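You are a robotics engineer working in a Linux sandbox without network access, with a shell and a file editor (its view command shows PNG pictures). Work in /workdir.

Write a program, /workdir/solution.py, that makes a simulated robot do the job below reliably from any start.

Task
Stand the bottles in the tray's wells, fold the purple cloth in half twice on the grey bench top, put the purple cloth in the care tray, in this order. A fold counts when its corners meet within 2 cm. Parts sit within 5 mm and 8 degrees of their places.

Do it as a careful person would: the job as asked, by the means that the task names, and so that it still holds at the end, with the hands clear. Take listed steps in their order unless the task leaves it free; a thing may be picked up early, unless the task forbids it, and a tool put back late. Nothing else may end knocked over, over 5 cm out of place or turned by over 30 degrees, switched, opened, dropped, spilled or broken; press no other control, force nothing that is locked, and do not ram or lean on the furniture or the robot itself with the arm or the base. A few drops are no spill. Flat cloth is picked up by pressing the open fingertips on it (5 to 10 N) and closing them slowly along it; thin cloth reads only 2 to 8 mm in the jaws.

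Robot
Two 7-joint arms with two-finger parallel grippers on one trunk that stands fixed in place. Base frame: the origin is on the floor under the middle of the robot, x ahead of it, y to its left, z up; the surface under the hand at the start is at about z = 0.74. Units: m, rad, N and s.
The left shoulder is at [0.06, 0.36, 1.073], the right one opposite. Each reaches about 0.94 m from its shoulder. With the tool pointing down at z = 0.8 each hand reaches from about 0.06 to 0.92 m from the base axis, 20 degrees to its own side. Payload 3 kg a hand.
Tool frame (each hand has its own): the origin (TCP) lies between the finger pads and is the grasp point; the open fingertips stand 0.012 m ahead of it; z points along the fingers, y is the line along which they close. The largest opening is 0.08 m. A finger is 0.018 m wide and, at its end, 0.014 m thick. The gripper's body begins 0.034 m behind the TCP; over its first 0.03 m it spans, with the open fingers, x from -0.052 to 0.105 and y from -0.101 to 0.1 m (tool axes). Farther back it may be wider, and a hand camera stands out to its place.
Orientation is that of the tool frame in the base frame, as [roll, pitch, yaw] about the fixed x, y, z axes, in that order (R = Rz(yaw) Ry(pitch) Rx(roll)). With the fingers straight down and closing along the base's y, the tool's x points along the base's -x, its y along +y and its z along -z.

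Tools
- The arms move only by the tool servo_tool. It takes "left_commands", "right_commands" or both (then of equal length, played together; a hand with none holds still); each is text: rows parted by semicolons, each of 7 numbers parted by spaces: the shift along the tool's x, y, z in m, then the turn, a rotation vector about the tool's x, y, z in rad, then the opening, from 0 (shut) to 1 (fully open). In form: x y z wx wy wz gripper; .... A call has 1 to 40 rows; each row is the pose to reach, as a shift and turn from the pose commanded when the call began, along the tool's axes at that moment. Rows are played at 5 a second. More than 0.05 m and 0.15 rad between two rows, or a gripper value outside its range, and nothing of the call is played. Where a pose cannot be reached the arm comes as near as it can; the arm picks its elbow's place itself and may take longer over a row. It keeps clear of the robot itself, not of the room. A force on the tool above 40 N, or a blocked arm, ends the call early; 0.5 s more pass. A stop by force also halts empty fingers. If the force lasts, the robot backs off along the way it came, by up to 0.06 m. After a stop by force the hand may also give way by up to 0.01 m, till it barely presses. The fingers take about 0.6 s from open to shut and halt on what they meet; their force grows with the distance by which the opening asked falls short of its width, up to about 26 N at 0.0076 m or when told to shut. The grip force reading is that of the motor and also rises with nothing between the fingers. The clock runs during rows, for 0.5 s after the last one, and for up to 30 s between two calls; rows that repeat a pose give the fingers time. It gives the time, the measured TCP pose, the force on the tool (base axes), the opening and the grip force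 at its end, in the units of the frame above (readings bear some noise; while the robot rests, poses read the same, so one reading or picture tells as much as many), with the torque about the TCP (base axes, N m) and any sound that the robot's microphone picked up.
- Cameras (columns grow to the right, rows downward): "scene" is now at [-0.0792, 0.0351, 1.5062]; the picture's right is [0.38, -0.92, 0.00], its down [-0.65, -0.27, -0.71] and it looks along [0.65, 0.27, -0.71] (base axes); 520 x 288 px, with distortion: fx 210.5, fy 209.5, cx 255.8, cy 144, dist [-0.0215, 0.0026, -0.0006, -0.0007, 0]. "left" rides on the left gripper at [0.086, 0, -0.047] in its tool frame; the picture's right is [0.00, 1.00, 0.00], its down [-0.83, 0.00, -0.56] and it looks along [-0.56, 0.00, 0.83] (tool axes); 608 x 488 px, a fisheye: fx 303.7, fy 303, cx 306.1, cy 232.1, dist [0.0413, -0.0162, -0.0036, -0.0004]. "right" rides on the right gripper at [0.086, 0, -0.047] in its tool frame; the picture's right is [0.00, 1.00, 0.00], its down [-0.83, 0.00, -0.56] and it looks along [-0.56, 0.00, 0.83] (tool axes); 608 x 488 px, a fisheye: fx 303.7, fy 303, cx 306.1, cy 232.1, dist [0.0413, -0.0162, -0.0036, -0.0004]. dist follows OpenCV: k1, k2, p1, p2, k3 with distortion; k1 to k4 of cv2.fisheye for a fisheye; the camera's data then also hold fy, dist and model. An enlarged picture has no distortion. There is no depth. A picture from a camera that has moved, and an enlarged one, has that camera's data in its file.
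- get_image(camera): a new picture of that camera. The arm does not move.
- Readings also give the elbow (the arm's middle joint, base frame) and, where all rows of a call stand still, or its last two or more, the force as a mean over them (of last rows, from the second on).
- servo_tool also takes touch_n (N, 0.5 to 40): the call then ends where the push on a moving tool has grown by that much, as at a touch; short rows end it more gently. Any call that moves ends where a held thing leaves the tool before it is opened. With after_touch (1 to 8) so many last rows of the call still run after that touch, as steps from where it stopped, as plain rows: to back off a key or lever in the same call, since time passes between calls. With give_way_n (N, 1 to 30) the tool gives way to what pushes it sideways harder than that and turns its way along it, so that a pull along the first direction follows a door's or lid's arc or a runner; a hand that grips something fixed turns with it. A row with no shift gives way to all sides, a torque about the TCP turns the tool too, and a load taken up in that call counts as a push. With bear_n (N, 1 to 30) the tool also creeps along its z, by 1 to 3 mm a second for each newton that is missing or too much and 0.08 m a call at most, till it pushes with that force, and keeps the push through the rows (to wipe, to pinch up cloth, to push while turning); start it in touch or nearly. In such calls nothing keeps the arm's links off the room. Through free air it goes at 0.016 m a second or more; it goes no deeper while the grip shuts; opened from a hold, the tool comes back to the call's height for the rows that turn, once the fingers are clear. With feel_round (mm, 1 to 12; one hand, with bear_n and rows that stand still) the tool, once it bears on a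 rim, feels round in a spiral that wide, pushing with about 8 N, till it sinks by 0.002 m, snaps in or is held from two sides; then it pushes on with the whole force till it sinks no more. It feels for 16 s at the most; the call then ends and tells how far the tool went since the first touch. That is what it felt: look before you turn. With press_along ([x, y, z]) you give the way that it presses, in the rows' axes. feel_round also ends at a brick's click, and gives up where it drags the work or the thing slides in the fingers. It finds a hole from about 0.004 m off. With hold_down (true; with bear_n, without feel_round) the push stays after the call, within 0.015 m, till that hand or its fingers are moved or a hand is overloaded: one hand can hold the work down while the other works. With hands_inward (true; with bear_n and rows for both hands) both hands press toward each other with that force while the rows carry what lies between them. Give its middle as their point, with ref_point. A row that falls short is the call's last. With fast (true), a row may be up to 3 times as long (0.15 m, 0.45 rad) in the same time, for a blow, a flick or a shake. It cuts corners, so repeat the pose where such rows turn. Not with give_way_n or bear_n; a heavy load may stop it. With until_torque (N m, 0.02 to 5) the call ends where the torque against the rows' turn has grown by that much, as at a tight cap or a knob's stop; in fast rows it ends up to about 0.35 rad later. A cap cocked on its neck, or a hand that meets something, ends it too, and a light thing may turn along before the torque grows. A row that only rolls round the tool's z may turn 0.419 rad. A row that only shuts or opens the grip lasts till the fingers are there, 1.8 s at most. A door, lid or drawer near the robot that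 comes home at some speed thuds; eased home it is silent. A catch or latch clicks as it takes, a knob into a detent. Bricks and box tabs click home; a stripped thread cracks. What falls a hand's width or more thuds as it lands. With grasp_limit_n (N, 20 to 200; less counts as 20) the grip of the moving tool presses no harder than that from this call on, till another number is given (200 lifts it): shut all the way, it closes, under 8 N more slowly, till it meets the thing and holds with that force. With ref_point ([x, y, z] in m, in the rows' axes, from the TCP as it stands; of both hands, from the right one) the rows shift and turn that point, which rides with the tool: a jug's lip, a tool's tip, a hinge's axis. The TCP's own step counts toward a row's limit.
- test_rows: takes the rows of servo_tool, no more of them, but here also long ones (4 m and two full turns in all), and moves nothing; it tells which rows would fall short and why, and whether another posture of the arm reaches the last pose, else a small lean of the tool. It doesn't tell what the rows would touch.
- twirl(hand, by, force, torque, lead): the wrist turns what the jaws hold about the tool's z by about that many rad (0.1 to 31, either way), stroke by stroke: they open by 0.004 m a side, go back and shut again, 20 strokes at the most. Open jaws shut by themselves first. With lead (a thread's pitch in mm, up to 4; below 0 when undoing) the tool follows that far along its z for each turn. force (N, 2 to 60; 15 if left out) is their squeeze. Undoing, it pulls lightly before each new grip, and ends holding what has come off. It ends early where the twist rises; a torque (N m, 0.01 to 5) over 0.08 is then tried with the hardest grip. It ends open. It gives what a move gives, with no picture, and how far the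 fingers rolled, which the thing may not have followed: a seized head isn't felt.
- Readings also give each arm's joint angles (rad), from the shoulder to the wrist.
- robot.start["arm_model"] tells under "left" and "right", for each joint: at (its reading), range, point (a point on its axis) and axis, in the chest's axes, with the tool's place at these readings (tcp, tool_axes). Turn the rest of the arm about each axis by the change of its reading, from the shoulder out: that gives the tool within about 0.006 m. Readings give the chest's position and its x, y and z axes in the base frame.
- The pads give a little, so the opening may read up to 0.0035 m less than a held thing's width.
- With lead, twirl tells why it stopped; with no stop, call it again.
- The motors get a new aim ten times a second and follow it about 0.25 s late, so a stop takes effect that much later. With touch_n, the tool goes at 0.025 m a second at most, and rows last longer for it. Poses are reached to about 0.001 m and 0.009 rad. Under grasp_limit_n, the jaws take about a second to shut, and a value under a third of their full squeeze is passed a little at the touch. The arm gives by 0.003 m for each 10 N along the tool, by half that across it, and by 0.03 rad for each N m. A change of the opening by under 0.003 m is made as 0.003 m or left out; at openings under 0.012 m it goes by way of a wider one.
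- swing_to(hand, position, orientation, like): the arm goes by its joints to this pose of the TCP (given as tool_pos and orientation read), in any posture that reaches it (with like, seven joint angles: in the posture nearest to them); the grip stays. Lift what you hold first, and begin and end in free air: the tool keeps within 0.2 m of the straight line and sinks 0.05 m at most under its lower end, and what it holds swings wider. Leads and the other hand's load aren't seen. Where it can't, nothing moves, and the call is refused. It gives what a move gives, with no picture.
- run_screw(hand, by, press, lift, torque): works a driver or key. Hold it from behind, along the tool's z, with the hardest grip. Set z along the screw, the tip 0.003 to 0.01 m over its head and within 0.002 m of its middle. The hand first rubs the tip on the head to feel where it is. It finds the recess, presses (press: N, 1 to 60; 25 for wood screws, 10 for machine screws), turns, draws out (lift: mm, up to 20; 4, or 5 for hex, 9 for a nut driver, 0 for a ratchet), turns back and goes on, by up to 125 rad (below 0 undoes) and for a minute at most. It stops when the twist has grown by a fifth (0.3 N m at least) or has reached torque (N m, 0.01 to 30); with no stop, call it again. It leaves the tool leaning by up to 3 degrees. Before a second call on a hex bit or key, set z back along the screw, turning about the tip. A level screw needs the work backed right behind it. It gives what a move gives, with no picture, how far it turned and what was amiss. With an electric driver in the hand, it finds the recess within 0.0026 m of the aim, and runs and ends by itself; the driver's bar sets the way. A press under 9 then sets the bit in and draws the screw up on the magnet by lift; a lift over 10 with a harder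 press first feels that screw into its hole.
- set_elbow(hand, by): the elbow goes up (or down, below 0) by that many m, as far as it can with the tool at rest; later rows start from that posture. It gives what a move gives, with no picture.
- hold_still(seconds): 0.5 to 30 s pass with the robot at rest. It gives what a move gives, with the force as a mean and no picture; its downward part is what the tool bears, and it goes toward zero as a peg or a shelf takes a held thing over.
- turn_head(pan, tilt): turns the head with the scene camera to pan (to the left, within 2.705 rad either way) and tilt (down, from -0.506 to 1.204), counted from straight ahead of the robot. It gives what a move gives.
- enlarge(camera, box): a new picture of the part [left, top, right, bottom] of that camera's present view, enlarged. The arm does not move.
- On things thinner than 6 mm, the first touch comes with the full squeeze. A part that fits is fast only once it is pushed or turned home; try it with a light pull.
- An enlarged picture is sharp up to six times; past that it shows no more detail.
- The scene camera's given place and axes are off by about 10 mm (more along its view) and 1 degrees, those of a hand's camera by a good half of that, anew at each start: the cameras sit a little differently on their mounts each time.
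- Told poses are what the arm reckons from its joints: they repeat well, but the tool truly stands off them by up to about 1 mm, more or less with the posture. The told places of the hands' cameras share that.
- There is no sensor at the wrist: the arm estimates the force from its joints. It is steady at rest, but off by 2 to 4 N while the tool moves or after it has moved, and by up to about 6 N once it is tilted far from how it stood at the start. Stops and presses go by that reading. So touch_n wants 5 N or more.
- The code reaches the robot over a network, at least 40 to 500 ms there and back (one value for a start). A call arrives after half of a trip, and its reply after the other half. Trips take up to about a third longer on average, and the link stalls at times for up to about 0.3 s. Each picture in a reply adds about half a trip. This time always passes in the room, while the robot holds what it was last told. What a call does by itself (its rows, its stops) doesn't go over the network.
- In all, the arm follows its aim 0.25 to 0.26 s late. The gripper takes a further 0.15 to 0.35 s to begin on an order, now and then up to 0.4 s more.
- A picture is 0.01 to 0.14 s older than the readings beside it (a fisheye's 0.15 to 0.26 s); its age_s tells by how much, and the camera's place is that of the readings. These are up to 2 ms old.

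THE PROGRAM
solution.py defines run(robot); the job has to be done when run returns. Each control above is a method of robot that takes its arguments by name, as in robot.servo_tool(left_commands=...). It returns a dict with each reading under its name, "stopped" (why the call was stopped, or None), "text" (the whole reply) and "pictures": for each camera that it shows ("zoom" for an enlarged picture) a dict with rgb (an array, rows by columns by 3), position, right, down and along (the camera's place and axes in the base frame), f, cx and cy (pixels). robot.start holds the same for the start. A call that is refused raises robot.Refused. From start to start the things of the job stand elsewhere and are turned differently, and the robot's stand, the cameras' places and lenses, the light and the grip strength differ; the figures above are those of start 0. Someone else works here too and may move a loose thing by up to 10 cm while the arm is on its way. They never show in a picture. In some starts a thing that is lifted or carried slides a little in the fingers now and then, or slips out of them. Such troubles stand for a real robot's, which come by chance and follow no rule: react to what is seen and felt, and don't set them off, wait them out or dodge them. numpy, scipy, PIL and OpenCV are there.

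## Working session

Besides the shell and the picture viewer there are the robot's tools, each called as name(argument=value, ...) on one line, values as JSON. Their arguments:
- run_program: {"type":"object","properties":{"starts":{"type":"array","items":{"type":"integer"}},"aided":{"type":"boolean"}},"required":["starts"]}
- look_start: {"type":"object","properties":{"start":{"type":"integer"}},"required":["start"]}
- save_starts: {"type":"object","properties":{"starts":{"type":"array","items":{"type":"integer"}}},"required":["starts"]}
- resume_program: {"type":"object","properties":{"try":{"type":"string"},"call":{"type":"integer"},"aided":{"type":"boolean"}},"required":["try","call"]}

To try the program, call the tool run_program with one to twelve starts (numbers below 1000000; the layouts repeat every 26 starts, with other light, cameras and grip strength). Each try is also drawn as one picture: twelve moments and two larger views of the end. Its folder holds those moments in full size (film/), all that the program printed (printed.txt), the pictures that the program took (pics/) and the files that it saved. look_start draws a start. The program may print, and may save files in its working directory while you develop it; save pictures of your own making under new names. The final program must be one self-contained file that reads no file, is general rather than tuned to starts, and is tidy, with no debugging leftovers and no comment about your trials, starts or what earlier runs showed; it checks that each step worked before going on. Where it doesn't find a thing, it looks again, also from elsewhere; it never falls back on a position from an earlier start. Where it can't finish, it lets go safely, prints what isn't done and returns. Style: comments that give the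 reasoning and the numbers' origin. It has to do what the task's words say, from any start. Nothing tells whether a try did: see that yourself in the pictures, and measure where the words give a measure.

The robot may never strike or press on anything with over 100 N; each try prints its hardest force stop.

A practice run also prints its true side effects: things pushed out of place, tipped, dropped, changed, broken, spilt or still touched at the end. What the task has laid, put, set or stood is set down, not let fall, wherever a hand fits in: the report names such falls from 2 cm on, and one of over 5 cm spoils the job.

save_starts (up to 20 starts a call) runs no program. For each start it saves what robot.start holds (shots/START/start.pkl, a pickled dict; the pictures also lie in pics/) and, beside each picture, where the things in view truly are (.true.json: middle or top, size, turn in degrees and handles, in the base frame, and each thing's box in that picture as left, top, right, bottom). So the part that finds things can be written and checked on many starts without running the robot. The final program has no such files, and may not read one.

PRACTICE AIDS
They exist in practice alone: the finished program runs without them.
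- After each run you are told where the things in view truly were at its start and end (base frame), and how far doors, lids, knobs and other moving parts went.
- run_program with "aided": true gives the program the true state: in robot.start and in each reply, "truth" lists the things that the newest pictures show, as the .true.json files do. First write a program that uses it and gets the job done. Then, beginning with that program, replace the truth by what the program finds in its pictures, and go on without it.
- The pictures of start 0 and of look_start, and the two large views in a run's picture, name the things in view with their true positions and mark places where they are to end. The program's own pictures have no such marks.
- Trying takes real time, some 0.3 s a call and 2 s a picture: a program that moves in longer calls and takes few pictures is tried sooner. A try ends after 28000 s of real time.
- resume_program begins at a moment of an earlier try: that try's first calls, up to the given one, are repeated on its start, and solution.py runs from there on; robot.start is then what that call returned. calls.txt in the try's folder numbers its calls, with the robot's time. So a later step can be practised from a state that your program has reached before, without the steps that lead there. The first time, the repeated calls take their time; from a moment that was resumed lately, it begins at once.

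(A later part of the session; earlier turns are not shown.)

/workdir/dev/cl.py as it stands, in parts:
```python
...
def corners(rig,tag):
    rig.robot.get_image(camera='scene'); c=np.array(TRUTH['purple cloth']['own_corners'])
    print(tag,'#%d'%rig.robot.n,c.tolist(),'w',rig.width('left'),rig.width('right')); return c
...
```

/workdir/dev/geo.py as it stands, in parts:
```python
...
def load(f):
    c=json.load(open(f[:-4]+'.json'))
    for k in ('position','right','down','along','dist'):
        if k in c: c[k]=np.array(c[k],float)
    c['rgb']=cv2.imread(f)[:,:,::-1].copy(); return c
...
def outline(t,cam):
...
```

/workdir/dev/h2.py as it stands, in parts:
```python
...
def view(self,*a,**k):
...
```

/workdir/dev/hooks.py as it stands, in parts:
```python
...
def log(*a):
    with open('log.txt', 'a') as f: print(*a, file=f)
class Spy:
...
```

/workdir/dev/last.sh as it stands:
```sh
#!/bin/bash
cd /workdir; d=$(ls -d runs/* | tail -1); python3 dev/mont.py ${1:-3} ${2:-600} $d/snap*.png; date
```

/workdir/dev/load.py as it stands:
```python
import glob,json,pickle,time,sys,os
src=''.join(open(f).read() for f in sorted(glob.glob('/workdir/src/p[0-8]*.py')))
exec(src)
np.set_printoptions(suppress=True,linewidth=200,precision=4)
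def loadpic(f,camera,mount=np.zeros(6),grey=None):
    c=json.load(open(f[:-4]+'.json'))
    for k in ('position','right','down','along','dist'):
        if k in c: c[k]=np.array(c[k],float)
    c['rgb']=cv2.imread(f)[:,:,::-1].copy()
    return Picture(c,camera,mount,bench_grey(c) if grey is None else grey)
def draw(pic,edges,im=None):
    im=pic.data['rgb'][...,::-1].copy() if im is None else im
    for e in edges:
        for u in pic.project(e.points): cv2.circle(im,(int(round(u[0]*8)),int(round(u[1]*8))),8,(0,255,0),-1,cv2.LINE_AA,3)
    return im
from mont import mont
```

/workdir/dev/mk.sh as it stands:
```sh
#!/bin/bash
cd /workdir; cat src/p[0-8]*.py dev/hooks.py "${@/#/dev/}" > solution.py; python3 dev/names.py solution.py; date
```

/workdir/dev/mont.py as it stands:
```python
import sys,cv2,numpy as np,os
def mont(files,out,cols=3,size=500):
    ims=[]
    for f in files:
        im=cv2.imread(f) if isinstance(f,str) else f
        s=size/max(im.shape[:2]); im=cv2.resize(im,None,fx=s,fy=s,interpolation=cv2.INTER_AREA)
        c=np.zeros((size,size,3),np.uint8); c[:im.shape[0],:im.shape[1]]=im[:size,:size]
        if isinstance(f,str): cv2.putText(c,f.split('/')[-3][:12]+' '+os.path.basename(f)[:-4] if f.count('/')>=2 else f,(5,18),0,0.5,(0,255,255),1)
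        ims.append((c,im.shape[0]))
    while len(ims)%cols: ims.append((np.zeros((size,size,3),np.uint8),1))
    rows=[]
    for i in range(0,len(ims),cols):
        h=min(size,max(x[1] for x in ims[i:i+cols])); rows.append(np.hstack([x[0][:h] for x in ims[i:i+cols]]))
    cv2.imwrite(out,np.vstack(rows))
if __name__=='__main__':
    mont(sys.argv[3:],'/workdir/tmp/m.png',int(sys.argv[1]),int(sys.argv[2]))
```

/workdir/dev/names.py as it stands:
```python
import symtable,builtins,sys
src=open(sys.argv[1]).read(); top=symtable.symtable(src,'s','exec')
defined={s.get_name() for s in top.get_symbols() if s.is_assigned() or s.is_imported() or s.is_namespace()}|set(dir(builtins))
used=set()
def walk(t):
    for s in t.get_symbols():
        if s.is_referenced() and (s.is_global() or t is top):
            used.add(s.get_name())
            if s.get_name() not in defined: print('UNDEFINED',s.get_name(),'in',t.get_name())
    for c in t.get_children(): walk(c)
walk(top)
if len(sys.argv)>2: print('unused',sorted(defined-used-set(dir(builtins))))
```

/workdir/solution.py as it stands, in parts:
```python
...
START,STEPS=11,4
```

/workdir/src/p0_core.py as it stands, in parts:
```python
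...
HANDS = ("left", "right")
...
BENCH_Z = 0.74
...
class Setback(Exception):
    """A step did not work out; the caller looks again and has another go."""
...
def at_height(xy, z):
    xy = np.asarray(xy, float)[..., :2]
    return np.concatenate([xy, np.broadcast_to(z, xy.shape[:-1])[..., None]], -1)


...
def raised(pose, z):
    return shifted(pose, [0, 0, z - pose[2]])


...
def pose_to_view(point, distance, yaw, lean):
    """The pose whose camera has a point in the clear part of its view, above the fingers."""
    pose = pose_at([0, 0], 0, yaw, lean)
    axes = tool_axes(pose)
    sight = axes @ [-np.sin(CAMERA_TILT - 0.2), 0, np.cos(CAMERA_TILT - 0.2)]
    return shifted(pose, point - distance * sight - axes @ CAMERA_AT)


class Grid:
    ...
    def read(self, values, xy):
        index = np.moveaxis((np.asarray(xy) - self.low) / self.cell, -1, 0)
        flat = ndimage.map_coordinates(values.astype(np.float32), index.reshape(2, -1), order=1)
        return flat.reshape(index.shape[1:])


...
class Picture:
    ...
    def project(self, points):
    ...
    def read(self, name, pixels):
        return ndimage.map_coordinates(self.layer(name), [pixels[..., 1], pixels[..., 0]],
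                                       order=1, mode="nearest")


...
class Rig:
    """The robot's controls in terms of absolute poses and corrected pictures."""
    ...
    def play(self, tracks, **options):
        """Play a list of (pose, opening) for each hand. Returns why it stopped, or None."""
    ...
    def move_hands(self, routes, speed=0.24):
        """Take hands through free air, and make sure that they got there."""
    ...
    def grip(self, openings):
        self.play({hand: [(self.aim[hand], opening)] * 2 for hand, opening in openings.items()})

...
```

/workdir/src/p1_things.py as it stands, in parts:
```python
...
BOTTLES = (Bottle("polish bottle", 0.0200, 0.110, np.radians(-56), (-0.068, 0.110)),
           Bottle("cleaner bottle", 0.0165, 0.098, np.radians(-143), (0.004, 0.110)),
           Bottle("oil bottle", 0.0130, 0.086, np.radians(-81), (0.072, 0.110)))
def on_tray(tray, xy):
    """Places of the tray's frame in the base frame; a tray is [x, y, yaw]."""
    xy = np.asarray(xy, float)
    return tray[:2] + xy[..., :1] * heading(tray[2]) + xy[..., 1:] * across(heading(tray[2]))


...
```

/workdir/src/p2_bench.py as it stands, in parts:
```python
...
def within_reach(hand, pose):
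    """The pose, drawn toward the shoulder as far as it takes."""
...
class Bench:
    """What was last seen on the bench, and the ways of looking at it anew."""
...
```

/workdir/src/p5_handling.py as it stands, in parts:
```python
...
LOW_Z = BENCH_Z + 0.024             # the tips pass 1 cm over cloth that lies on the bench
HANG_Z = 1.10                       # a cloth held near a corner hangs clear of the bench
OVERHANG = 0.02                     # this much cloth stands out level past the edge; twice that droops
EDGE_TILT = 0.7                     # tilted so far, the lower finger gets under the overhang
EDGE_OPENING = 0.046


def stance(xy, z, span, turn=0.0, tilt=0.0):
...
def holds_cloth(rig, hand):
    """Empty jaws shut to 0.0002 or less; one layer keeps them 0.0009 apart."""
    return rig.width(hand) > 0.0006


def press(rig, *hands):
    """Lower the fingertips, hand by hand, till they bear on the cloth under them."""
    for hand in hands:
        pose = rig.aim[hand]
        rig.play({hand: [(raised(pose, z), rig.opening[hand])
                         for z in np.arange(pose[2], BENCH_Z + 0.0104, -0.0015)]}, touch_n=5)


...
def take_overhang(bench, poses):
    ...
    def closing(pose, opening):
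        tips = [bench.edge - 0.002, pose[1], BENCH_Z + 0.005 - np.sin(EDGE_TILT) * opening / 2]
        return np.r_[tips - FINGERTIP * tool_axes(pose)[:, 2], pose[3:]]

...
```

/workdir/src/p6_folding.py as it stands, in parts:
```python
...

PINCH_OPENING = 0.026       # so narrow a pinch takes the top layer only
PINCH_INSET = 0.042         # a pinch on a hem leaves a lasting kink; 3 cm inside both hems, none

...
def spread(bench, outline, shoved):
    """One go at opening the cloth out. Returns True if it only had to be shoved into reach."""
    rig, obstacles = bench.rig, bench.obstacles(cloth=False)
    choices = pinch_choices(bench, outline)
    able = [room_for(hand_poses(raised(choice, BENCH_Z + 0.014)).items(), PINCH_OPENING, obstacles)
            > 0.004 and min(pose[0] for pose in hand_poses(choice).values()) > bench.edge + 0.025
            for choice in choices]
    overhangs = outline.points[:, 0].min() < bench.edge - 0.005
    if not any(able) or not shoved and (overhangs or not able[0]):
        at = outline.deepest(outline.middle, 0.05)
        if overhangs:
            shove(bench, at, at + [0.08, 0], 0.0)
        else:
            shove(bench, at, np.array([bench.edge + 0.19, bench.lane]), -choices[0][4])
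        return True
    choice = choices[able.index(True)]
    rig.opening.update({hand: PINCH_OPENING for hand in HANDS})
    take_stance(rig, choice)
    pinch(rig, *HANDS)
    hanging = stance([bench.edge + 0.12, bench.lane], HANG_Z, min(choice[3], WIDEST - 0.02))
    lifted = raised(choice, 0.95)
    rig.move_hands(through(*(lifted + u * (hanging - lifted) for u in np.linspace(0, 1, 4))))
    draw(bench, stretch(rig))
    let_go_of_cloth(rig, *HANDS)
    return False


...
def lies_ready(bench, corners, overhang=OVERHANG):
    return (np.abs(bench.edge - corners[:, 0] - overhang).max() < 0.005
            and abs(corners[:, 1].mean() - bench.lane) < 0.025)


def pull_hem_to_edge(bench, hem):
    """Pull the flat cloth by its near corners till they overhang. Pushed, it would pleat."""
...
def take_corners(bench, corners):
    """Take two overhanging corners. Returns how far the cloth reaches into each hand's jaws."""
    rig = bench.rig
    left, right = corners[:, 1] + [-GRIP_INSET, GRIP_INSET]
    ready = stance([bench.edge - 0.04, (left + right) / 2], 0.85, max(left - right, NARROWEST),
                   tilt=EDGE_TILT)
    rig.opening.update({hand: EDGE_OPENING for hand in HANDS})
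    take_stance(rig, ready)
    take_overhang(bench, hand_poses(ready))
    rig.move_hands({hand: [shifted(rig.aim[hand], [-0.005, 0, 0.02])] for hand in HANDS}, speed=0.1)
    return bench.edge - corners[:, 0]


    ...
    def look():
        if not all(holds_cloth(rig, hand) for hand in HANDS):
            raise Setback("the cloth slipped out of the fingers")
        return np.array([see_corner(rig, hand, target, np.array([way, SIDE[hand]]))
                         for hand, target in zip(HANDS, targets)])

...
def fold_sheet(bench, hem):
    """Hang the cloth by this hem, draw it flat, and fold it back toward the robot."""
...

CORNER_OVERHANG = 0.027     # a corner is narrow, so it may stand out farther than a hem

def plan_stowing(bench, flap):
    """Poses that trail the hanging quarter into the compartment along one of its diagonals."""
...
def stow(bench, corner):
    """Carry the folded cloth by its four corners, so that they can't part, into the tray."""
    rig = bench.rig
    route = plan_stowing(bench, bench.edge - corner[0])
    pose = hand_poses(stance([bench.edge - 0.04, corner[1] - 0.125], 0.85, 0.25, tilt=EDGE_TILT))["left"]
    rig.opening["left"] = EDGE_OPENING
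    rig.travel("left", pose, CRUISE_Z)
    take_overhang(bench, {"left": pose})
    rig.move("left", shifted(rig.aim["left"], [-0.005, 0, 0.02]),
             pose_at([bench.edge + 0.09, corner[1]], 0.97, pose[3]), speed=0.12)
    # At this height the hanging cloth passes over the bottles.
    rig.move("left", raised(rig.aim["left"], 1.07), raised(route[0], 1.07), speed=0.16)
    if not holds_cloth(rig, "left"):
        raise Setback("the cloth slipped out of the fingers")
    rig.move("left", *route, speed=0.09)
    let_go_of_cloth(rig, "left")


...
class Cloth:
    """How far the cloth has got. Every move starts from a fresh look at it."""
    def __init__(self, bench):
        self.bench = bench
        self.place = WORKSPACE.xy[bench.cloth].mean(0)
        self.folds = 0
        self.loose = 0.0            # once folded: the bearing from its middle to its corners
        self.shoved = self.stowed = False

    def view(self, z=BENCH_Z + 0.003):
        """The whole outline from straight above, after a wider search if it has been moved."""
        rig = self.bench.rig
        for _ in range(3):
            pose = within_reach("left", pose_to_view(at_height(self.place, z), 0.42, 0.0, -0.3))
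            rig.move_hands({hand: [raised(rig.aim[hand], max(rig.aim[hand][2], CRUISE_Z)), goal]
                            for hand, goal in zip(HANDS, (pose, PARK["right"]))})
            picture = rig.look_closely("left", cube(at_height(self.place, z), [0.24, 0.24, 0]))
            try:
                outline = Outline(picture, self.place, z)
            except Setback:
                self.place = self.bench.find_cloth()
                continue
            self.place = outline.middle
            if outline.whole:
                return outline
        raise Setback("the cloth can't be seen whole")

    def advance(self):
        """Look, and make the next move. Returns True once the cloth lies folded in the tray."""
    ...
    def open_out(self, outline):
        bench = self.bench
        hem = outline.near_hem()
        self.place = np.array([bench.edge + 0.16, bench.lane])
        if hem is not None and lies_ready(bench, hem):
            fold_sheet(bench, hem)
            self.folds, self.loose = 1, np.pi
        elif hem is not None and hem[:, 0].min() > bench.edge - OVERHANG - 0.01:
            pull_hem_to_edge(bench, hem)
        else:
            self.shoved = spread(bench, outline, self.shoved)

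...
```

```bash
cd /workdir && cat > dev/lg.sh <<'EOF'
#!/bin/bash
# usage: lg.sh RUNDIRGLOB : the log without the per-call lines
cd /workdir; for d in runs/$1*; do echo "== $d"; grep -v '^  #' $d/log.txt | grep -v -E "${2:-zzzz}" | cut -c1-200; done
EOF
chmod +x dev/lg.sh; dev/lg.sh 040; dev/last.sh 5 330
```

```text
== runs/040_start11
VIEW v0 #8 f0 t=222 area 0.26 rect 162 x 187 fill 0.69 [[556,133,1],[530,69,3],[661,130,22],[576,180,1]] gaps 69 146 101 51 107 120
shove ([0.6157 0.1172], [ 0.5406 -0.032 ], 0.7672) -> None
spread (Outline, False) -> True
VIEW v1 #15 f0 t=237 area 0.28 rect 167 x 186 fill 0.72 [[480,-49,7],[512,-124,1],[561,9,23],[465,-10,1]] gaps 82 143 100 42 101 123
PINCH [0.0015, 0.0019]
stretch () -> 0.1880
LETGO [array([0.6497, 0.0636, 0.7674]), array([ 0.6494, -0.1293,  0.7674])] [0.0015, 0.0019] [[454,118,1],[429,-170,1],[667,-72,22],[583,62,1]] gaps 289 258 160 141 286 278
spread (Outline, True) -> False
VIEW v2 #30 f0 t=281 area 0.75 rect 248 x 290 fill 0.84 [[455,118,1],[429,-170,1],[682,-68,7],[583,61,1]] gaps 289 273 163 140 294 278
pull_hem_to_edge ([[ 0.4553  0.1169]
 [ 0.4306 -0.1675]]) -> None
VIEW v3 #38 f0 t=301 area 0.71 rect 240 x 287 fill 0.82 [[339,109,-13],[334,-176,-13],[575,-55,6],[464,65,1]] gaps 285 270 164 133 288 274
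pull_hem_to_edge ([[ 0.3469  0.1076]
 [ 0.342  -0.1734]]) -> None
VIEW v4 #46 f0 t=319 area 0.64 rect 220 x 288 fill 0.81 [[345,108,-27],[338,-177,-29],[562,-53,6],[449,66,1]] gaps 285 258 164 116 272 269
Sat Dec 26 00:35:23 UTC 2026
```

View /workdir/tmp/m.png

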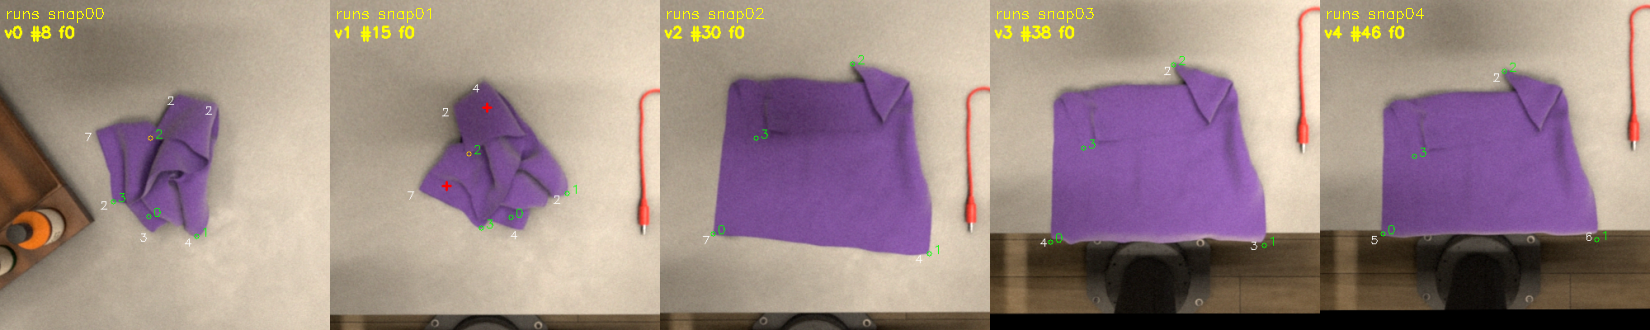

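```bash
cd /workdir && python3 - <<'EOF'
exec(open('/workdir/dev/load.py').read())
T=[t for f in glob.glob('shots/11/pics/*.true.json') for t in json.load(open(f))['things'] if 'bench' in t['name']]
print(T[0])
print(sorted(os.listdir('runs/040_start11/pics'))[:12])
m=np.array([0.004,0.0015,0.0112,0.0033,-0.0002,-0.0032])
for f in sorted(glob.glob('runs/040_start11/pics/*zoom*.png'))[:4]:
    p=loadpic(f,'left',m,np.array([120.,120,120]))
    xs=np.arange(0.343,0.365,0.001)
    for y in (-0.15,0.15):
        px=p.project(at_height(np.c_[xs,0*xs+y],BENCH_Z))
        print(f[-14:],p.position.round(3),y,(100*p.read('light',px)).round().astype(int))
EOF
grep -E '^  #(3[1-8]) ' runs/040_start11/log.txt | cut -c1-130
```

```text
  #31 t=287.3 l p=[0.497, 0.0905, 0.7635] F=[-1.1, 0.5, 0.0] w=0.0   
  #31 t=287.3 r p=[0.4773, -0.1499, 0.7605] F=[1.2, -0.3, -0.3] w=0.0   
  #32 t=289.8 l p=[0.4976, 0.0902, 0.7534] F=[-0.7, 0.7, 0.8] w=0.0 {'touch_n': 5} stopped in row 10 (left hand): the force on the
  #33 t=291.9 r p=[0.4776, -0.1495, 0.7536] F=[1.6, 0.5, -0.1] w=0.0 {'touch_n': 5} stopped in row 7 (right hand): the force on th
  #34 t=294.7 l p=[0.3759, 0.0857, 0.7533] F=[0.8, 0.1, 4.0] w=0.0 {'bear_n': 4}  
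  #34 t=294.7 r p=[0.3757, -0.1498, 0.7535] F=[1.0, -1.2, 7.3] w=0.0 {'bear_n': 4}  
  #35 t=296.0 l p=[0.3752, 0.0854, 0.7987] F=[-0.2, 1.9, -1.3] w=0.0   
  #35 t=296.0 r p=[0.375, -0.1492, 0.7983] F=[2.4, -0.6, 0.0] w=0.0   
  #36 t=300.6 l p=[0.5388, -0.035, 1.0868] F=[-0.7, 1.5, 0.8] w=0.0   
  #36 t=300.6 r p=[0.4207, -0.4516, 1.0986] F=[0.6, -0.3, -0.7] w=0.0   
  #37 enlarge left
  #38 get_image sceneTraceback (most recent call last):
  File "<stdin>", line 1, in <module>
  File "<string>", line 16, in <module>
ModuleNotFoundError: No module named 'mont'
```

```bash
cd /workdir && sed -i 's/^from mont import mont/sys.path.insert(0,"\/workdir\/dev"); from mont import mont/' dev/load.py && python3 - <<'EOF'
exec(open('/workdir/dev/load.py').read())
T=[t for f in glob.glob('shots/11/pics/*.true.json') for t in json.load(open(f))['things'] if 'bench' in t['name']]
print(T[0])
m=np.array([0.004,0.0015,0.0112,0.0033,-0.0002,-0.0032])
xs=np.arange(0.343,0.365,0.001)
for f in sorted(glob.glob('runs/040_start11/pics/*zoom*.png'))[:4]:
    p=loadpic(f,'left',m,np.array([120.,120,120]))
    for y in (-0.15,0.15):
        px=p.project(at_height(np.c_[xs,0*xs+y],BENCH_Z))
        print(f[-14:],p.position.round(3),y,(100*p.read('light',px)).round().astype(int))
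EOF
```

```text
{'name': 'grey bench top', 'top': [0.699, -0.467, 0.74], 'size': [1.996, 0.688], 'yaw': -90.0}
s/178_zoom.png [0.461 0.054 1.09 ] -0.15 [ 44  39  37  45  49  48  48  57  86 107 110 109 109 110 112 111 110 110 112 112 112 112]
s/178_zoom.png [0.461 0.054 1.09 ] 0.15 [39 36 33 38 41 41 43 53 72 82 84 84 86 87 85 84 85 86 88 87 87 87]
s/180_zoom.png [0.586 0.112 1.152] -0.15 [94 94 94 94 94 94 94 94 94 94 94 94 95 93 93 93 95 96 95 95 95 95]
s/180_zoom.png [0.586 0.112 1.152] 0.15 [80 79 79 79 79 79 79 79 79 79 79 79 79 80 80 79 80 81 81 81 81 82]
s/188_zoom.png [ 0.474 -0.025  1.149] -0.15 [ 44  44  45  45  45  46  56  76  96 102 100  98  99 100 101 100  99 100 100  99  99  99]
s/188_zoom.png [ 0.474 -0.025  1.149] 0.15 [44 43 43 42 43 45 51 62 69 69 68 67 67 69 70 70 69 69 70 71 70 69]
s/205_zoom.png [ 0.475 -0.027  1.15 ] -0.15 [40 41 43 44 43 44 48 59 78 93 97 96 96 97 98 97 95 96 97 99 99 98]
s/205_zoom.png [ 0.475 -0.027  1.15 ] 0.15 [43 43 42 43 43 43 46 53 62 66 65 66 68 68 68 68 67 67 67 67 67 68]
```

```bash
cd /workdir && cat > dev/st.py <<'EOF'
# usage: st.py RUN VIEWNO STEPS [START]  -> dev/state.py, prints the call to resume from
import sys,glob,pickle,zlib,base64,re
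d=glob.glob(f'/workdir/runs/{sys.argv[1]}*')[0]
raw=open(f'{d}/state{int(sys.argv[2]):02d}.pkl','rb').read(); S=pickle.loads(raw)
open('/workdir/dev/state.py','w').write(f'''
import zlib,base64
STATE=pickle.loads(zlib.decompress(base64.b64decode({base64.b64encode(zlib.compress(raw))!r})))
def restore(robot):
    rig=Rig(Spy(robot)); bench=Bench(rig); S=STATE
    rig.mount,rig.grey=S['mount'],S['grey']; bench.tray,bench.edge,bench.lane,bench.bare,bench.cloth=(S[k] for k in ('tray','edge','lane','bare','cloth'))
    bench.bottles={{b:on_tray(bench.tray,b.well) for b in BOTTLES}}
    for h in HANDS: rig.look(h)
    cloth=Cloth(bench); cloth.__dict__.update(S['C'])
    return rig,bench,cloth
STEPS={sys.argv[3]}
''')
calls=[l for l in open(d+'/calls.txt').read().splitlines() if l.strip()]
last=int(re.match(r'\s*(\d+)',calls[-1]).group(1))
own=max(int(m) for m in re.findall(r'^  #(\d+) ',open(d+'/log.txt').read(),re.M))
print(d.split('/')[-1],'resume at',last-own+S['n'])
EOF
cat > dev/e8.py <<'EOF'
def run(robot):
    rig,bench,cloth=restore(robot)
    for k in range(STEPS):
        try:
            if cloth.advance(): break
        except Setback as e:
            print('SETBACK',e); log('SETBACK',e); break
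    else: cloth.view()
EOF
python3 - <<'EOF'
p='/workdir/src/p5_handling.py'; s=open(p).read()
s=s.replace("OVERHANG = 0.02                     # this much cloth stands out level past the edge; twice that droops","OVERHANG = 0.015                    # this much cloth stands out level past the edge; 0.025 droops")
s=s.replace("tips = [bench.edge - 0.002,","tips = [bench.edge + 0.002,")
open(p,'w').write(s)
p='/workdir/src/p6_folding.py'; s=open(p).read()
s=s.replace("CORNER_OVERHANG = 0.027 ","CORNER_OVERHANG = 0.022 ")
s=s.replace("overhangs = outline.points[:, 0].min() < bench.edge - 0.005","overhangs = outline.points[:, 0].min() < bench.edge + 0.002")
s=s.replace("    return bench.edge - corners[:, 0]\n","    return bench.edge + 0.005 - corners[:, 0]\n")
s=s.replace("plan_stowing(bench, bench.edge - corner[0])","plan_stowing(bench, bench.edge + 0.005 - corner[0])")
s=s.replace("""        elif hem is not None and hem[:, 0].min() > bench.edge - OVERHANG - 0.01:""","""        elif hem is not None and hem[:, 0].min() > bench.edge + 0.004:""")
s=s.replace("overhang).max() < 0.005","overhang).max() < 0.0055")
open(p,'w').write(s)
EOF
python3 dev/st.py 040 2 12; dev/mk.sh h2.py state.py e8.py
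```

```text
040_start11 resume at 173
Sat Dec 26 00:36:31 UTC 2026
```

resume_program(try="040_start11", call=173, aided=true)

```text
start 11: the program ran to its end; ended at 528 s after 106 calls; force stops 0; side effects: none; picture: runs/041_start11/film.png
truly, at the start (base frame, m): care tray middle [0.597, 0.374, 0.755], turned 126.0 degrees; polish bottle middle [0.794, -0.14, 0.795], turned -57.0 degrees; cleaner bottle middle [0.403, -0.096, 0.789], turned -129.0 degrees; oil bottle middle [0.697, -0.316, 0.783], turned -111.0 degrees; purple cloth middle [0.626, 0.109, 0.757], its own corners [[0.556, 0.133, 0.741], [0.53, 0.069, 0.743], [0.661, 0.13, 0.762], [0.576, 0.18, 0.741]], 24% lying open; grey bench top top [0.699, -0.467, 0.74], turned -90.0 degrees; tray top [0.619, 0.391, 0.745], turned 126.0 degrees; red lead middle [0.581, -0.245, 0.743]; yellow lead middle [0.58, -0.33, 0.743]; red plug middle [0.481, -0.225, 0.746], turned -90.0 degrees; red plug middle [0.481, -0.265, 0.746], turned -90.0 degrees; yellow plug middle [0.481, -0.31, 0.746], turned -90.0 degrees; yellow plug middle [0.481, -0.35, 0.746], turned -90.0 degrees; orange plug middle [0.48, -0.46, 0.746], turned -180.0 degrees; modular synthesizer middle [0.62, -0.535, 0.772], turned -90.0 degrees; orange plug middle [0.44, -0.46, 0.746], turned -180.0 degrees
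truly, at the end (base frame, m): care tray middle [0.597, 0.374, 0.755], turned 126.0 degrees; polish bottle middle [0.548, 0.254, 0.8], turned -62.0 degrees; cleaner bottle middle [0.505, 0.313, 0.794], turned -140.0 degrees; oil bottle middle [0.466, 0.366, 0.788], turned -126.0 degrees; purple cloth middle [0.539, 0.117, 0.744], its own corners [[0.73, 0.136, 0.749], [0.481, 0.163, 0.741], [0.355, 0.036, 0.741], [0.461, 0.087, 0.741]], 39% lying open; tray top [0.619, 0.391, 0.745], turned 126.0 degrees; orange plug middle [0.44, -0.46, 0.746], turned -180.0 degrees; orange plug middle [0.48, -0.46, 0.746], turned -180.0 degrees; yellow plug middle [0.481, -0.35, 0.746], turned -90.0 degrees; orange lead middle [0.46, -0.56, 0.743]; yellow plug middle [0.481, -0.31, 0.746], turned -90.0 degrees; modular synthesizer middle [0.62, -0.535, 0.772], turned -90.0 degrees; red plug middle [0.481, -0.265, 0.746], turned -90.0 degrees; yellow lead middle [0.58, -0.33, 0.743]; red plug middle [0.481, -0.225, 0.746], turned -90.0 degrees; red lead middle [0.581, -0.245, 0.743]
SETBACK the cloth can't be seen whole
```

```bash
cd /workdir && dev/lg.sh 041; dev/last.sh 5 330
```

```text
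== runs/041_start11
VIEW v0 #5 f0 t=283 area 0.75 rect 248 x 289 fill 0.84 [[455,118,1],[429,-170,1],[682,-68,7],[583,61,1]] gaps 289 273 163 140 294 278
pull_hem_to_edge ([[ 0.4555  0.1175]
 [ 0.4297 -0.1667]]) -> None
VIEW v1 #13 f0 t=304 area 0.74 rect 246 x 289 fill 0.83 [[341,110,-10],[335,-177,-3],[579,-55,6],[468,65,1]] gaps 287 273 164 135 290 276
shove ([ 0.4446 -0.046 ], [ 0.5246 -0.046 ], 0.0000) -> None
spread (Outline, False) -> True
VIEW v2 #20 f0 t=317 area 0.73 rect 231 x 290 fill 0.87 [[410,108,1],[410,-177,1],[638,-49,7],[540,66,2]] gaps 285 262 151 137 277 276
pull_hem_to_edge ([[ 0.4114  0.1081]
 [ 0.4117 -0.1754]]) -> None
VIEW v3 #28 f0 t=336 area 0.74 rect 240 x 290 fill 0.85 [[340,110,-10],[334,-176,-3],[573,-49,7],[467,67,1]] gaps 286 271 157 135 283 277
PINCH [0.0015, 0.0023]
stretch () -> 0.1950
LETGO [array([0.6504, 0.0682, 0.7682]), array([ 0.6503, -0.1329,  0.768 ])] [0.0015, 0.0023] [[425,116,1],[394,-173,1],[650,-74,1],[619,63,1]] gaps 291 274 140 201 294 326
spread (Outline, True) -> False
VIEW v4 #43 f0 t=378 area 0.85 rect 283 x 293 fill 0.82 [[424,116,1],[396,-174,1],[649,-66,1],[621,68,3]] gaps 291 275 137 203 289 330
pull_hem_to_edge ([[ 0.4253  0.1161]
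 [ 0.3968 -0.1726]]) -> None
VIEW v5 #51 f0 t=397 area 0.84 rect 281 x 290 fill 0.83 [[340,111,-8],[334,-176,-2],[581,-51,1],[538,82,3]] gaps 287 277 140 200 291 329
shove ([ 0.4646 -0.019 ], [ 0.5446 -0.019 ], 0.0000) -> None
spread (Outline, False) -> True
VIEW v6 #58 f0 t=410 area 0.72 rect 260 x 284 fill 0.78 [[403,98,1],[412,-176,1],[616,-34,1],[559,85,3]] gaps 274 249 132 157 251 300
pull_hem_to_edge ([[ 0.4043  0.0969]
 [ 0.4129 -0.174 ]]) -> None
VIEW v7 #66 f0 t=429 area 0.83 rect 280 x 289 fill 0.83 [[339,106,-9],[340,-179,-1],[581,-46,1],[536,84,3]] gaps 285 275 138 199 286 328
PINCH [0.0019, 0.0068]
stretch () -> 0.1800
LETGO [array([0.6498, 0.0586, 0.7675]), array([ 0.6507, -0.1208,  0.7676])] [0.0019, 0.0027] [[389,68,1],[388,-112,2],[594,-118,1],[650,64,15]] gaps 180 206 191 261 277 316
spread (Outline, True) -> False
VIEW v8 #81 f0 t=465 area 0.81 rect 260 x 294 fill 0.85 [[389,68,1],[388,-112,2],[595,-118,1],[670,67,13]] gaps 180 207 200 281 278 334
PINCH [0.0015, 0.0]
stretch () -> 0.2700
LETGO [array([0.6496, 0.1041, 0.7641]), array([ 0.6503, -0.1657,  0.7675])] [0.0015, 0.0] [[657,131,19],[401,164,1],[316,36,-60],[383,86,1]] gaps 259 165 103 278 363 80
spread (Outline, False) -> False
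VIEW v9 #96 f0 t=510 area 0.38 rect 163 x 345 fill 0.55 [[654,132,9],[401,164,1],[326,37,-65],[382,86,1]] gaps 255 162 99 276 349 80
shove ([0.4206 0.123 ], [0.5006 0.123 ], 0.0000) -> None
spread (Outline, False) -> True
SETBACK the cloth can't be seen whole
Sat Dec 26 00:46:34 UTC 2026
```

View /workdir/tmp/m.png

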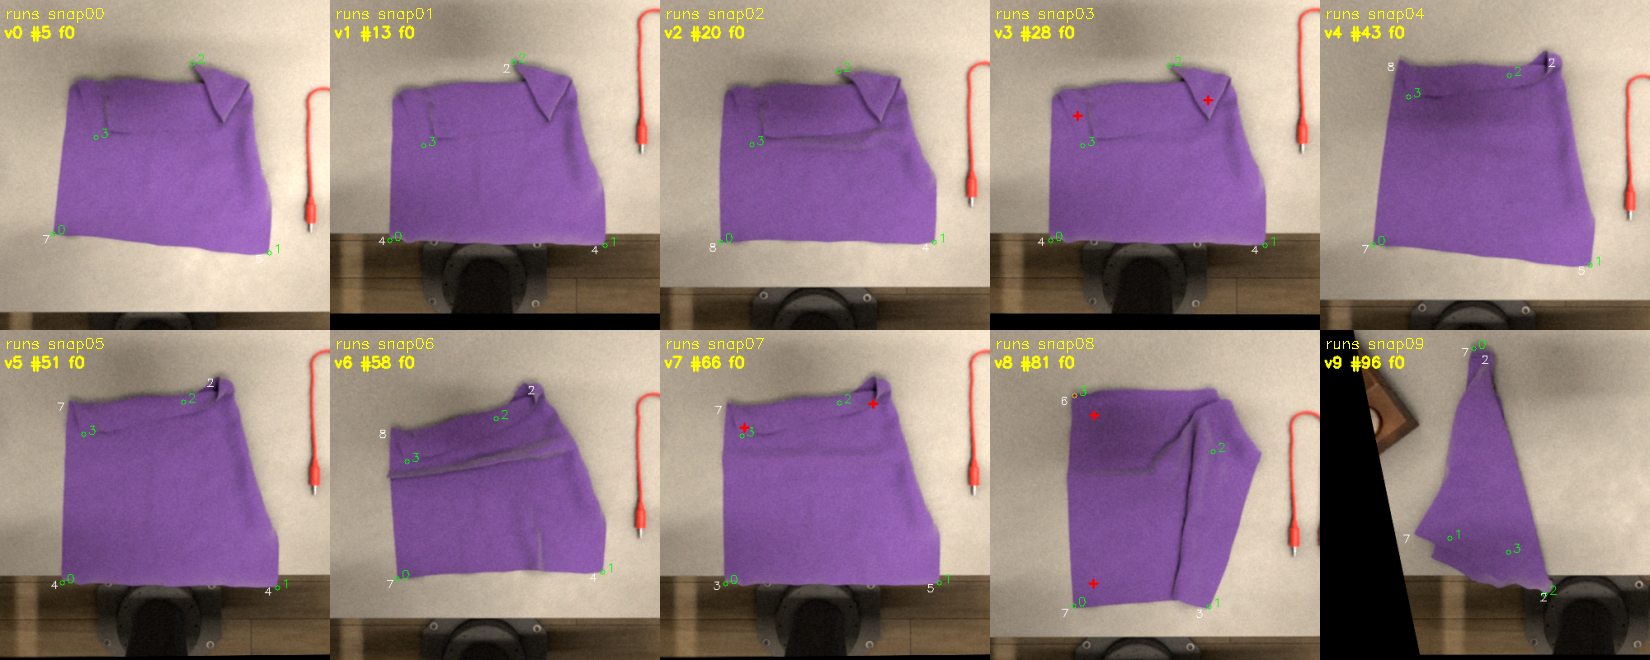

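```bash
cd /workdir && python3 - <<'EOF'
p='/workdir/src/p5_handling.py'; s=open(p).read()
s=s.replace('''    press(rig, *hands)
    rig.play({hand: [(rig.aim[hand], share * rig.opening[hand])
                     for share in np.r_[1, np.linspace(1, 0, 8), 0]] for hand in hands}, bear_n=6)
    rig.grip({hand: 0.0 for hand in hands})
    if not any(holds_cloth(rig, hand) for hand in hands):
        raise Setback("the fingers got no cloth")
''','''    empty = hands
    for opening in (PINCH_OPENING, 0.04):
        rig.opening.update({hand: opening for hand in empty})
        rig.move_hands({hand: [raised(rig.aim[hand], rig.aim[hand][2] + 0.001)] for hand in empty})
        press(rig, *empty)
        rig.play({hand: [(rig.aim[hand], share * opening)
                         for share in np.r_[1, np.linspace(1, 0, 8), 0]] for hand in empty}, bear_n=7)
        rig.grip({hand: 0.0 for hand in empty})
        empty = [hand for hand in hands if not holds_cloth(rig, hand)]
        if not empty:
            return
        rig.move_hands({hand: [raised(rig.aim[hand], LOW_Z)] for hand in empty})
    if len(empty) == len(hands):
        raise Setback("the fingers got no cloth")
'''.replace('''        rig.opening.update({hand: opening for hand in empty})
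        rig.move_hands({hand: [raised(rig.aim[hand], rig.aim[hand][2] + 0.001)] for hand in empty})
''','''        rig.grip({hand: opening for hand in empty})
'''))
s=s.replace("EDGE_OPENING = 0.046\n","EDGE_OPENING = 0.046\nPINCH_OPENING = 0.028               # so narrow a pinch takes the top layer only\n")
open(p,'w').write(s)
p='/workdir/src/p6_folding.py'; s=open(p).read()
s=s.replace("PINCH_OPENING = 0.026       # so narrow a pinch takes the top layer only\n","")
s=s.replace('''        for _ in range(3):
            pose = within_reach("left", pose_to_view(at_height(self.place, z), 0.42, 0.0, -0.3))
''','''        for distance in (0.36 if self.folds else 0.44, 0.48, 0.52):
            pose = within_reach("left", pose_to_view(at_height(self.place, z), distance, 0.0, -0.26))
''')
s=s.replace("            self.place = outline.middle\n","            self.place = (outline.points.min(0) + outline.points.max(0)) / 2\n")
s=s.replace('''        if hem is not None and lies_ready(bench, hem):
            fold_sheet(bench, hem)
            self.folds, self.loose = 1, np.pi
        elif hem is not None and hem[:, 0].min() > bench.edge + 0.004:
            pull_hem_to_edge(bench, hem)
''','''        pulled, self.pulled = self.pulled, False
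        if hem is not None and pulled and np.abs(bench.edge - 0.012 - hem[:, 0]).max() < 0.011:
            # A corner that droops a little looks shorter than the pull has left it.
            hem[:, 0] = np.minimum(hem[:, 0], bench.edge - OVERHANG)
            fold_sheet(bench, hem)
            self.folds, self.loose = 1, np.pi
        elif hem is not None and hem[:, 0].min() > bench.edge + 0.002:
            pull_hem_to_edge(bench, hem)
            self.pulled = True
''')
s=s.replace("self.shoved = self.stowed = False","self.shoved = self.pulled = self.stowed = False")
open(p,'w').write(s)
EOF
python3 dev/st.py 041 1 3; sed -i 's/^STEPS=/STATE["C"]["pulled"]=True; STEPS=/' dev/state.py; dev/mk.sh h2.py state.py e8.py
```

```text
041_start11 resume at 186
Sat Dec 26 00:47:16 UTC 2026
```

resume_program(try="041_start11", call=186, aided=true)

```text
start 11: the program ran to its end; ended at 311 s after 6 calls; force stops 0; side effects: none; picture: runs/042_start11/film.png
truly, at the start (base frame, m): care tray middle [0.597, 0.374, 0.755], turned 126.0 degrees; polish bottle middle [0.794, -0.14, 0.795], turned -57.0 degrees; cleaner bottle middle [0.403, -0.096, 0.789], turned -129.0 degrees; oil bottle middle [0.697, -0.316, 0.783], turned -111.0 degrees; purple cloth middle [0.626, 0.109, 0.757], its own corners [[0.556, 0.133, 0.741], [0.53, 0.069, 0.743], [0.661, 0.13, 0.762], [0.576, 0.18, 0.741]], 24% lying open; grey bench top top [0.699, -0.467, 0.74], turned -90.0 degrees; tray top [0.619, 0.391, 0.745], turned 126.0 degrees; red lead middle [0.581, -0.245, 0.743]; yellow lead middle [0.58, -0.33, 0.743]; red plug middle [0.481, -0.225, 0.746], turned -90.0 degrees; red plug middle [0.481, -0.265, 0.746], turned -90.0 degrees; yellow plug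 middle [0.481, -0.31, 0.746], turned -90.0 degrees; yellow plug middle [0.481, -0.35, 0.746], turned -90.0 degrees; orange plug middle [0.48, -0.46, 0.746], turned -180.0 degrees; modular synthesizer middle [0.62, -0.535, 0.772], turned -90.0 degrees; orange plug middle [0.44, -0.46, 0.746], turned -180.0 degrees
truly, at the end (base frame, m): care tray middle [0.597, 0.374, 0.755], turned 126.0 degrees; polish bottle middle [0.548, 0.254, 0.8], turned -62.0 degrees; cleaner bottle middle [0.505, 0.313, 0.794], turned -140.0 degrees; oil bottle middle [0.466, 0.366, 0.788], turned -126.0 degrees; purple cloth middle [0.462, -0.036, 0.743], its own corners [[0.341, 0.11, 0.73], [0.335, -0.177, 0.737], [0.579, -0.055, 0.746], [0.468, 0.065, 0.741]], 68% lying open; tray top [0.619, 0.391, 0.745], turned 126.0 degrees; yellow plug middle [0.481, -0.31, 0.746], turned -90.0 degrees; red plug middle [0.481, -0.265, 0.746], turned -90.0 degrees; yellow plug middle [0.481, -0.35, 0.746], turned -90.0 degrees; red plug middle [0.481, -0.225, 0.746], turned -90.0 degrees; orange plug middle [0.44, -0.46, 0.746], turned -180.0 degrees; orange plug middle [0.48, -0.46, 0.746], turned -180.0 degrees; yellow lead middle [0.58, -0.33, 0.743]; red lead middle [0.581, -0.245, 0.743]; orange lead middle [0.46, -0.56, 0.743]; modular synthesizer middle [0.62, -0.535, 0.772], turned -90.0 degrees
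SETBACK the left hand fell short of its pose
```

```bash
cd /workdir && dev/lg.sh 042; dev/last.sh 4 330
```

```text
== runs/042_start11
VIEW v0 #5 f0 t=306 area 0.74 rect 247 x 289 fill 0.83 [[341,110,-10],[335,-177,-3],[579,-55,6],[468,65,1]] gaps 287 273 164 135 290 276
SETBACK the left hand fell short of its pose
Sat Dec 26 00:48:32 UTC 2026
```

View /workdir/tmp/m.png

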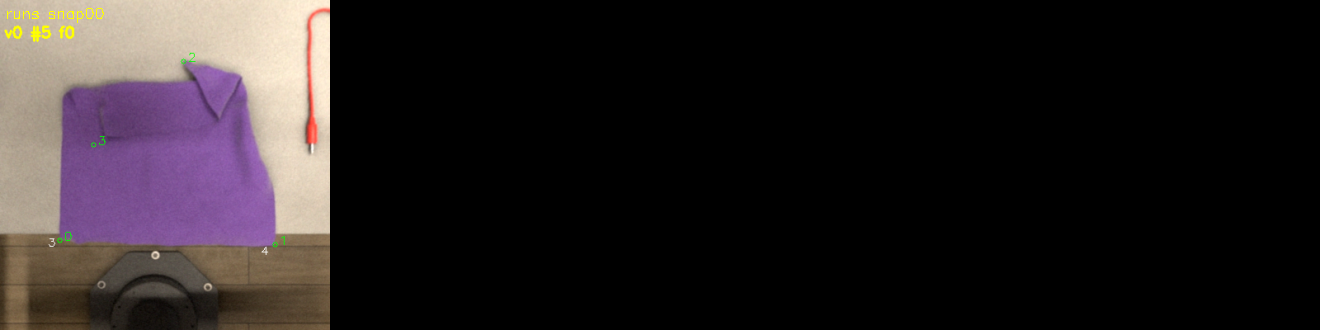

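```bash
cd /workdir && tail -4 runs/042_start11/log.txt | cut -c1-200; tail -2 runs/042_start11/calls.txt | cut -c1-300; sed -n '/^def run(robot)/,$p' runs/028_start0/solution.py; cat runs/028_start0/printed.txt | cut -c1-200 | head -30
```

```text
VIEW v0 #5 f0 t=306 area 0.74 rect 247 x 289 fill 0.83 [[341,110,-10],[335,-177,-3],[579,-55,6],[468,65,1]] gaps 287 273 164 135 290 276
  #6 t=310.8 l p=[0.3563, 0.098, 1.0026] F=[-0.4, 0.4, 0.1] w=0.046   
  #6 t=310.8 r p=[0.3475, -0.2998, 1.0021] F=[1.1, -2.2, -0.5] w=0.046   
SETBACK the left hand fell short of its pose
191 306.3 s get_image
192 310.8 s servo_tool
def run(robot):
    rig=Rig(robot)
    rig.move_hands({h:[p] for h,p in pair([0.5,0,0.95,0,0.3,0,0]).items()})
    def why(t):
        if 'short' not in t: return 'ok'
        return ''.join(f'{m[0][0]}{m[1]}{m[2][:14]}|{m[3]}' for m in re.findall(r'(\w+) hand would fall short: [^(]*\(row (\d): (?:the arm would )?([^;]*); short by ([\d.]+)',t)[:1]) or t[:80]
    for x in (0.285,0.335,0.385):
      for y in (0.0,0.12):
        for lean in (0.0,0.3):
          out=[]
          for tilt in (0.5,0.8,1.1):
            way=[pair([0.45,y,0.85,0,0.2,lean,tilt/2]),pair([x,y,0.80,0,0.115,lean,tilt]),pair([x,y,0.745,0,0.115,lean,tilt])]
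            out.append(why(robot.test_rows(**{h+'_commands':rig.rows(h,[(w[h],0.04) for w in way]) for h in HANDS})['text']))
          print('two',x,y,lean,out)
    rig.park('right')
    for x in (0.285,0.335,0.385):
      for y in (-0.05,0.12):
        for th in (0,-0.6):
          out=[]
          for tilt in (0.5,0.8,1.1,1.4):
            way=[pair([0.45,y,0.85,th,0,0,tilt/2]),pair([x,y,0.80,th,0,0,tilt]),pair([x,y,0.745,th,0,0,tilt])]
            out.append(why(robot.test_rows(left_commands=rig.rows('left',[(w['left'],0.04) for w in way]))['text']))
          print('one',x,y,th,out)
two 0.285 0.0 0.0 ['ok', 'l3meet the robot|0.022', 'l3meet the robot|0.053']
two 0.285 0.0 0.3 ['ok', 'l2meet the robot|0.035', 'l3meet the robot|0.05']
two 0.285 0.12 0.0 ['ok', 'l3meet the robot|0.022', 'l3meet the robot|0.053']
two 0.285 0.12 0.3 ['l2meet the robot|0.041', 'l2meet the robot|0.082', 'l1joint 6 at its|0.008']
two 0.335 0.0 0.0 ['ok', 'ok', 'ok']
two 0.335 0.0 0.3 ['ok', 'l2meet the robot|0.012', 'ok']
two 0.335 0.12 0.0 ['ok', 'ok', 'ok']
two 0.335 0.12 0.3 ['l3meet the other|0.025', 'l2joint 5, 7 at |0.075', 'l1joint 6 at its|0.008']
two 0.385 0.0 0.0 ['ok', 'ok', 'ok']
two 0.385 0.0 0.3 ['ok', 'l3meet the other|0.042', 'ok']
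two 0.385 0.12 0.0 ['ok', 'ok', 'ok']
two 0.385 0.12 0.3 ['ok', 'l2meet the other|0.03', 'l1joint 6 at its|0.008']
one 0.285 -0.05 0 ['ok', 'l3meet the robot|0.022', 'l3meet the robot|0.053', 'l2meet the robot|0.019']
one 0.285 -0.05 -0.6 ['ok', 'ok', 'l3meet the robot|0.037', 'l3meet the robot|0.021']
one 0.285 0.12 0 ['ok', 'l3meet the robot|0.022', 'l3meet the robot|0.053', 'l2meet the robot|0.019']
one 0.285 0.12 -0.6 ['ok', 'ok', 'l2joint 5 at its|0.079', 'l2joint 5 at its|0.124']
one 0.335 -0.05 0 ['ok', 'ok', 'ok', 'l3meet the robot|0.014']
one 0.335 -0.05 -0.6 ['ok', 'ok', 'ok', 'l3meet the robot|0.007']
one 0.335 0.12 0 ['ok', 'ok', 'ok', 'l3meet the robot|0.014']
one 0.335 0.12 -0.6 ['ok', 'l3joint 5 at its|0.051', 'l2joint 5 at its|0.056', 'l2joint 5 at its|0.09']
one 0.385 -0.05 0 ['ok', 'ok', 'ok', 'l3meet the robot|0.003']
one 0.385 -0.05 -0.6 ['ok', 'ok', 'ok', 'ok']
one 0.385 0.12 0 ['ok', 'ok', 'ok', 'l3meet the robot|0.005']
one 0.385 0.12 -0.6 ['ok', 'l3joint 5 at its|0.042', 'l2joint 5 at its|0.036', 'l2joint 5 at its|0.057']
```

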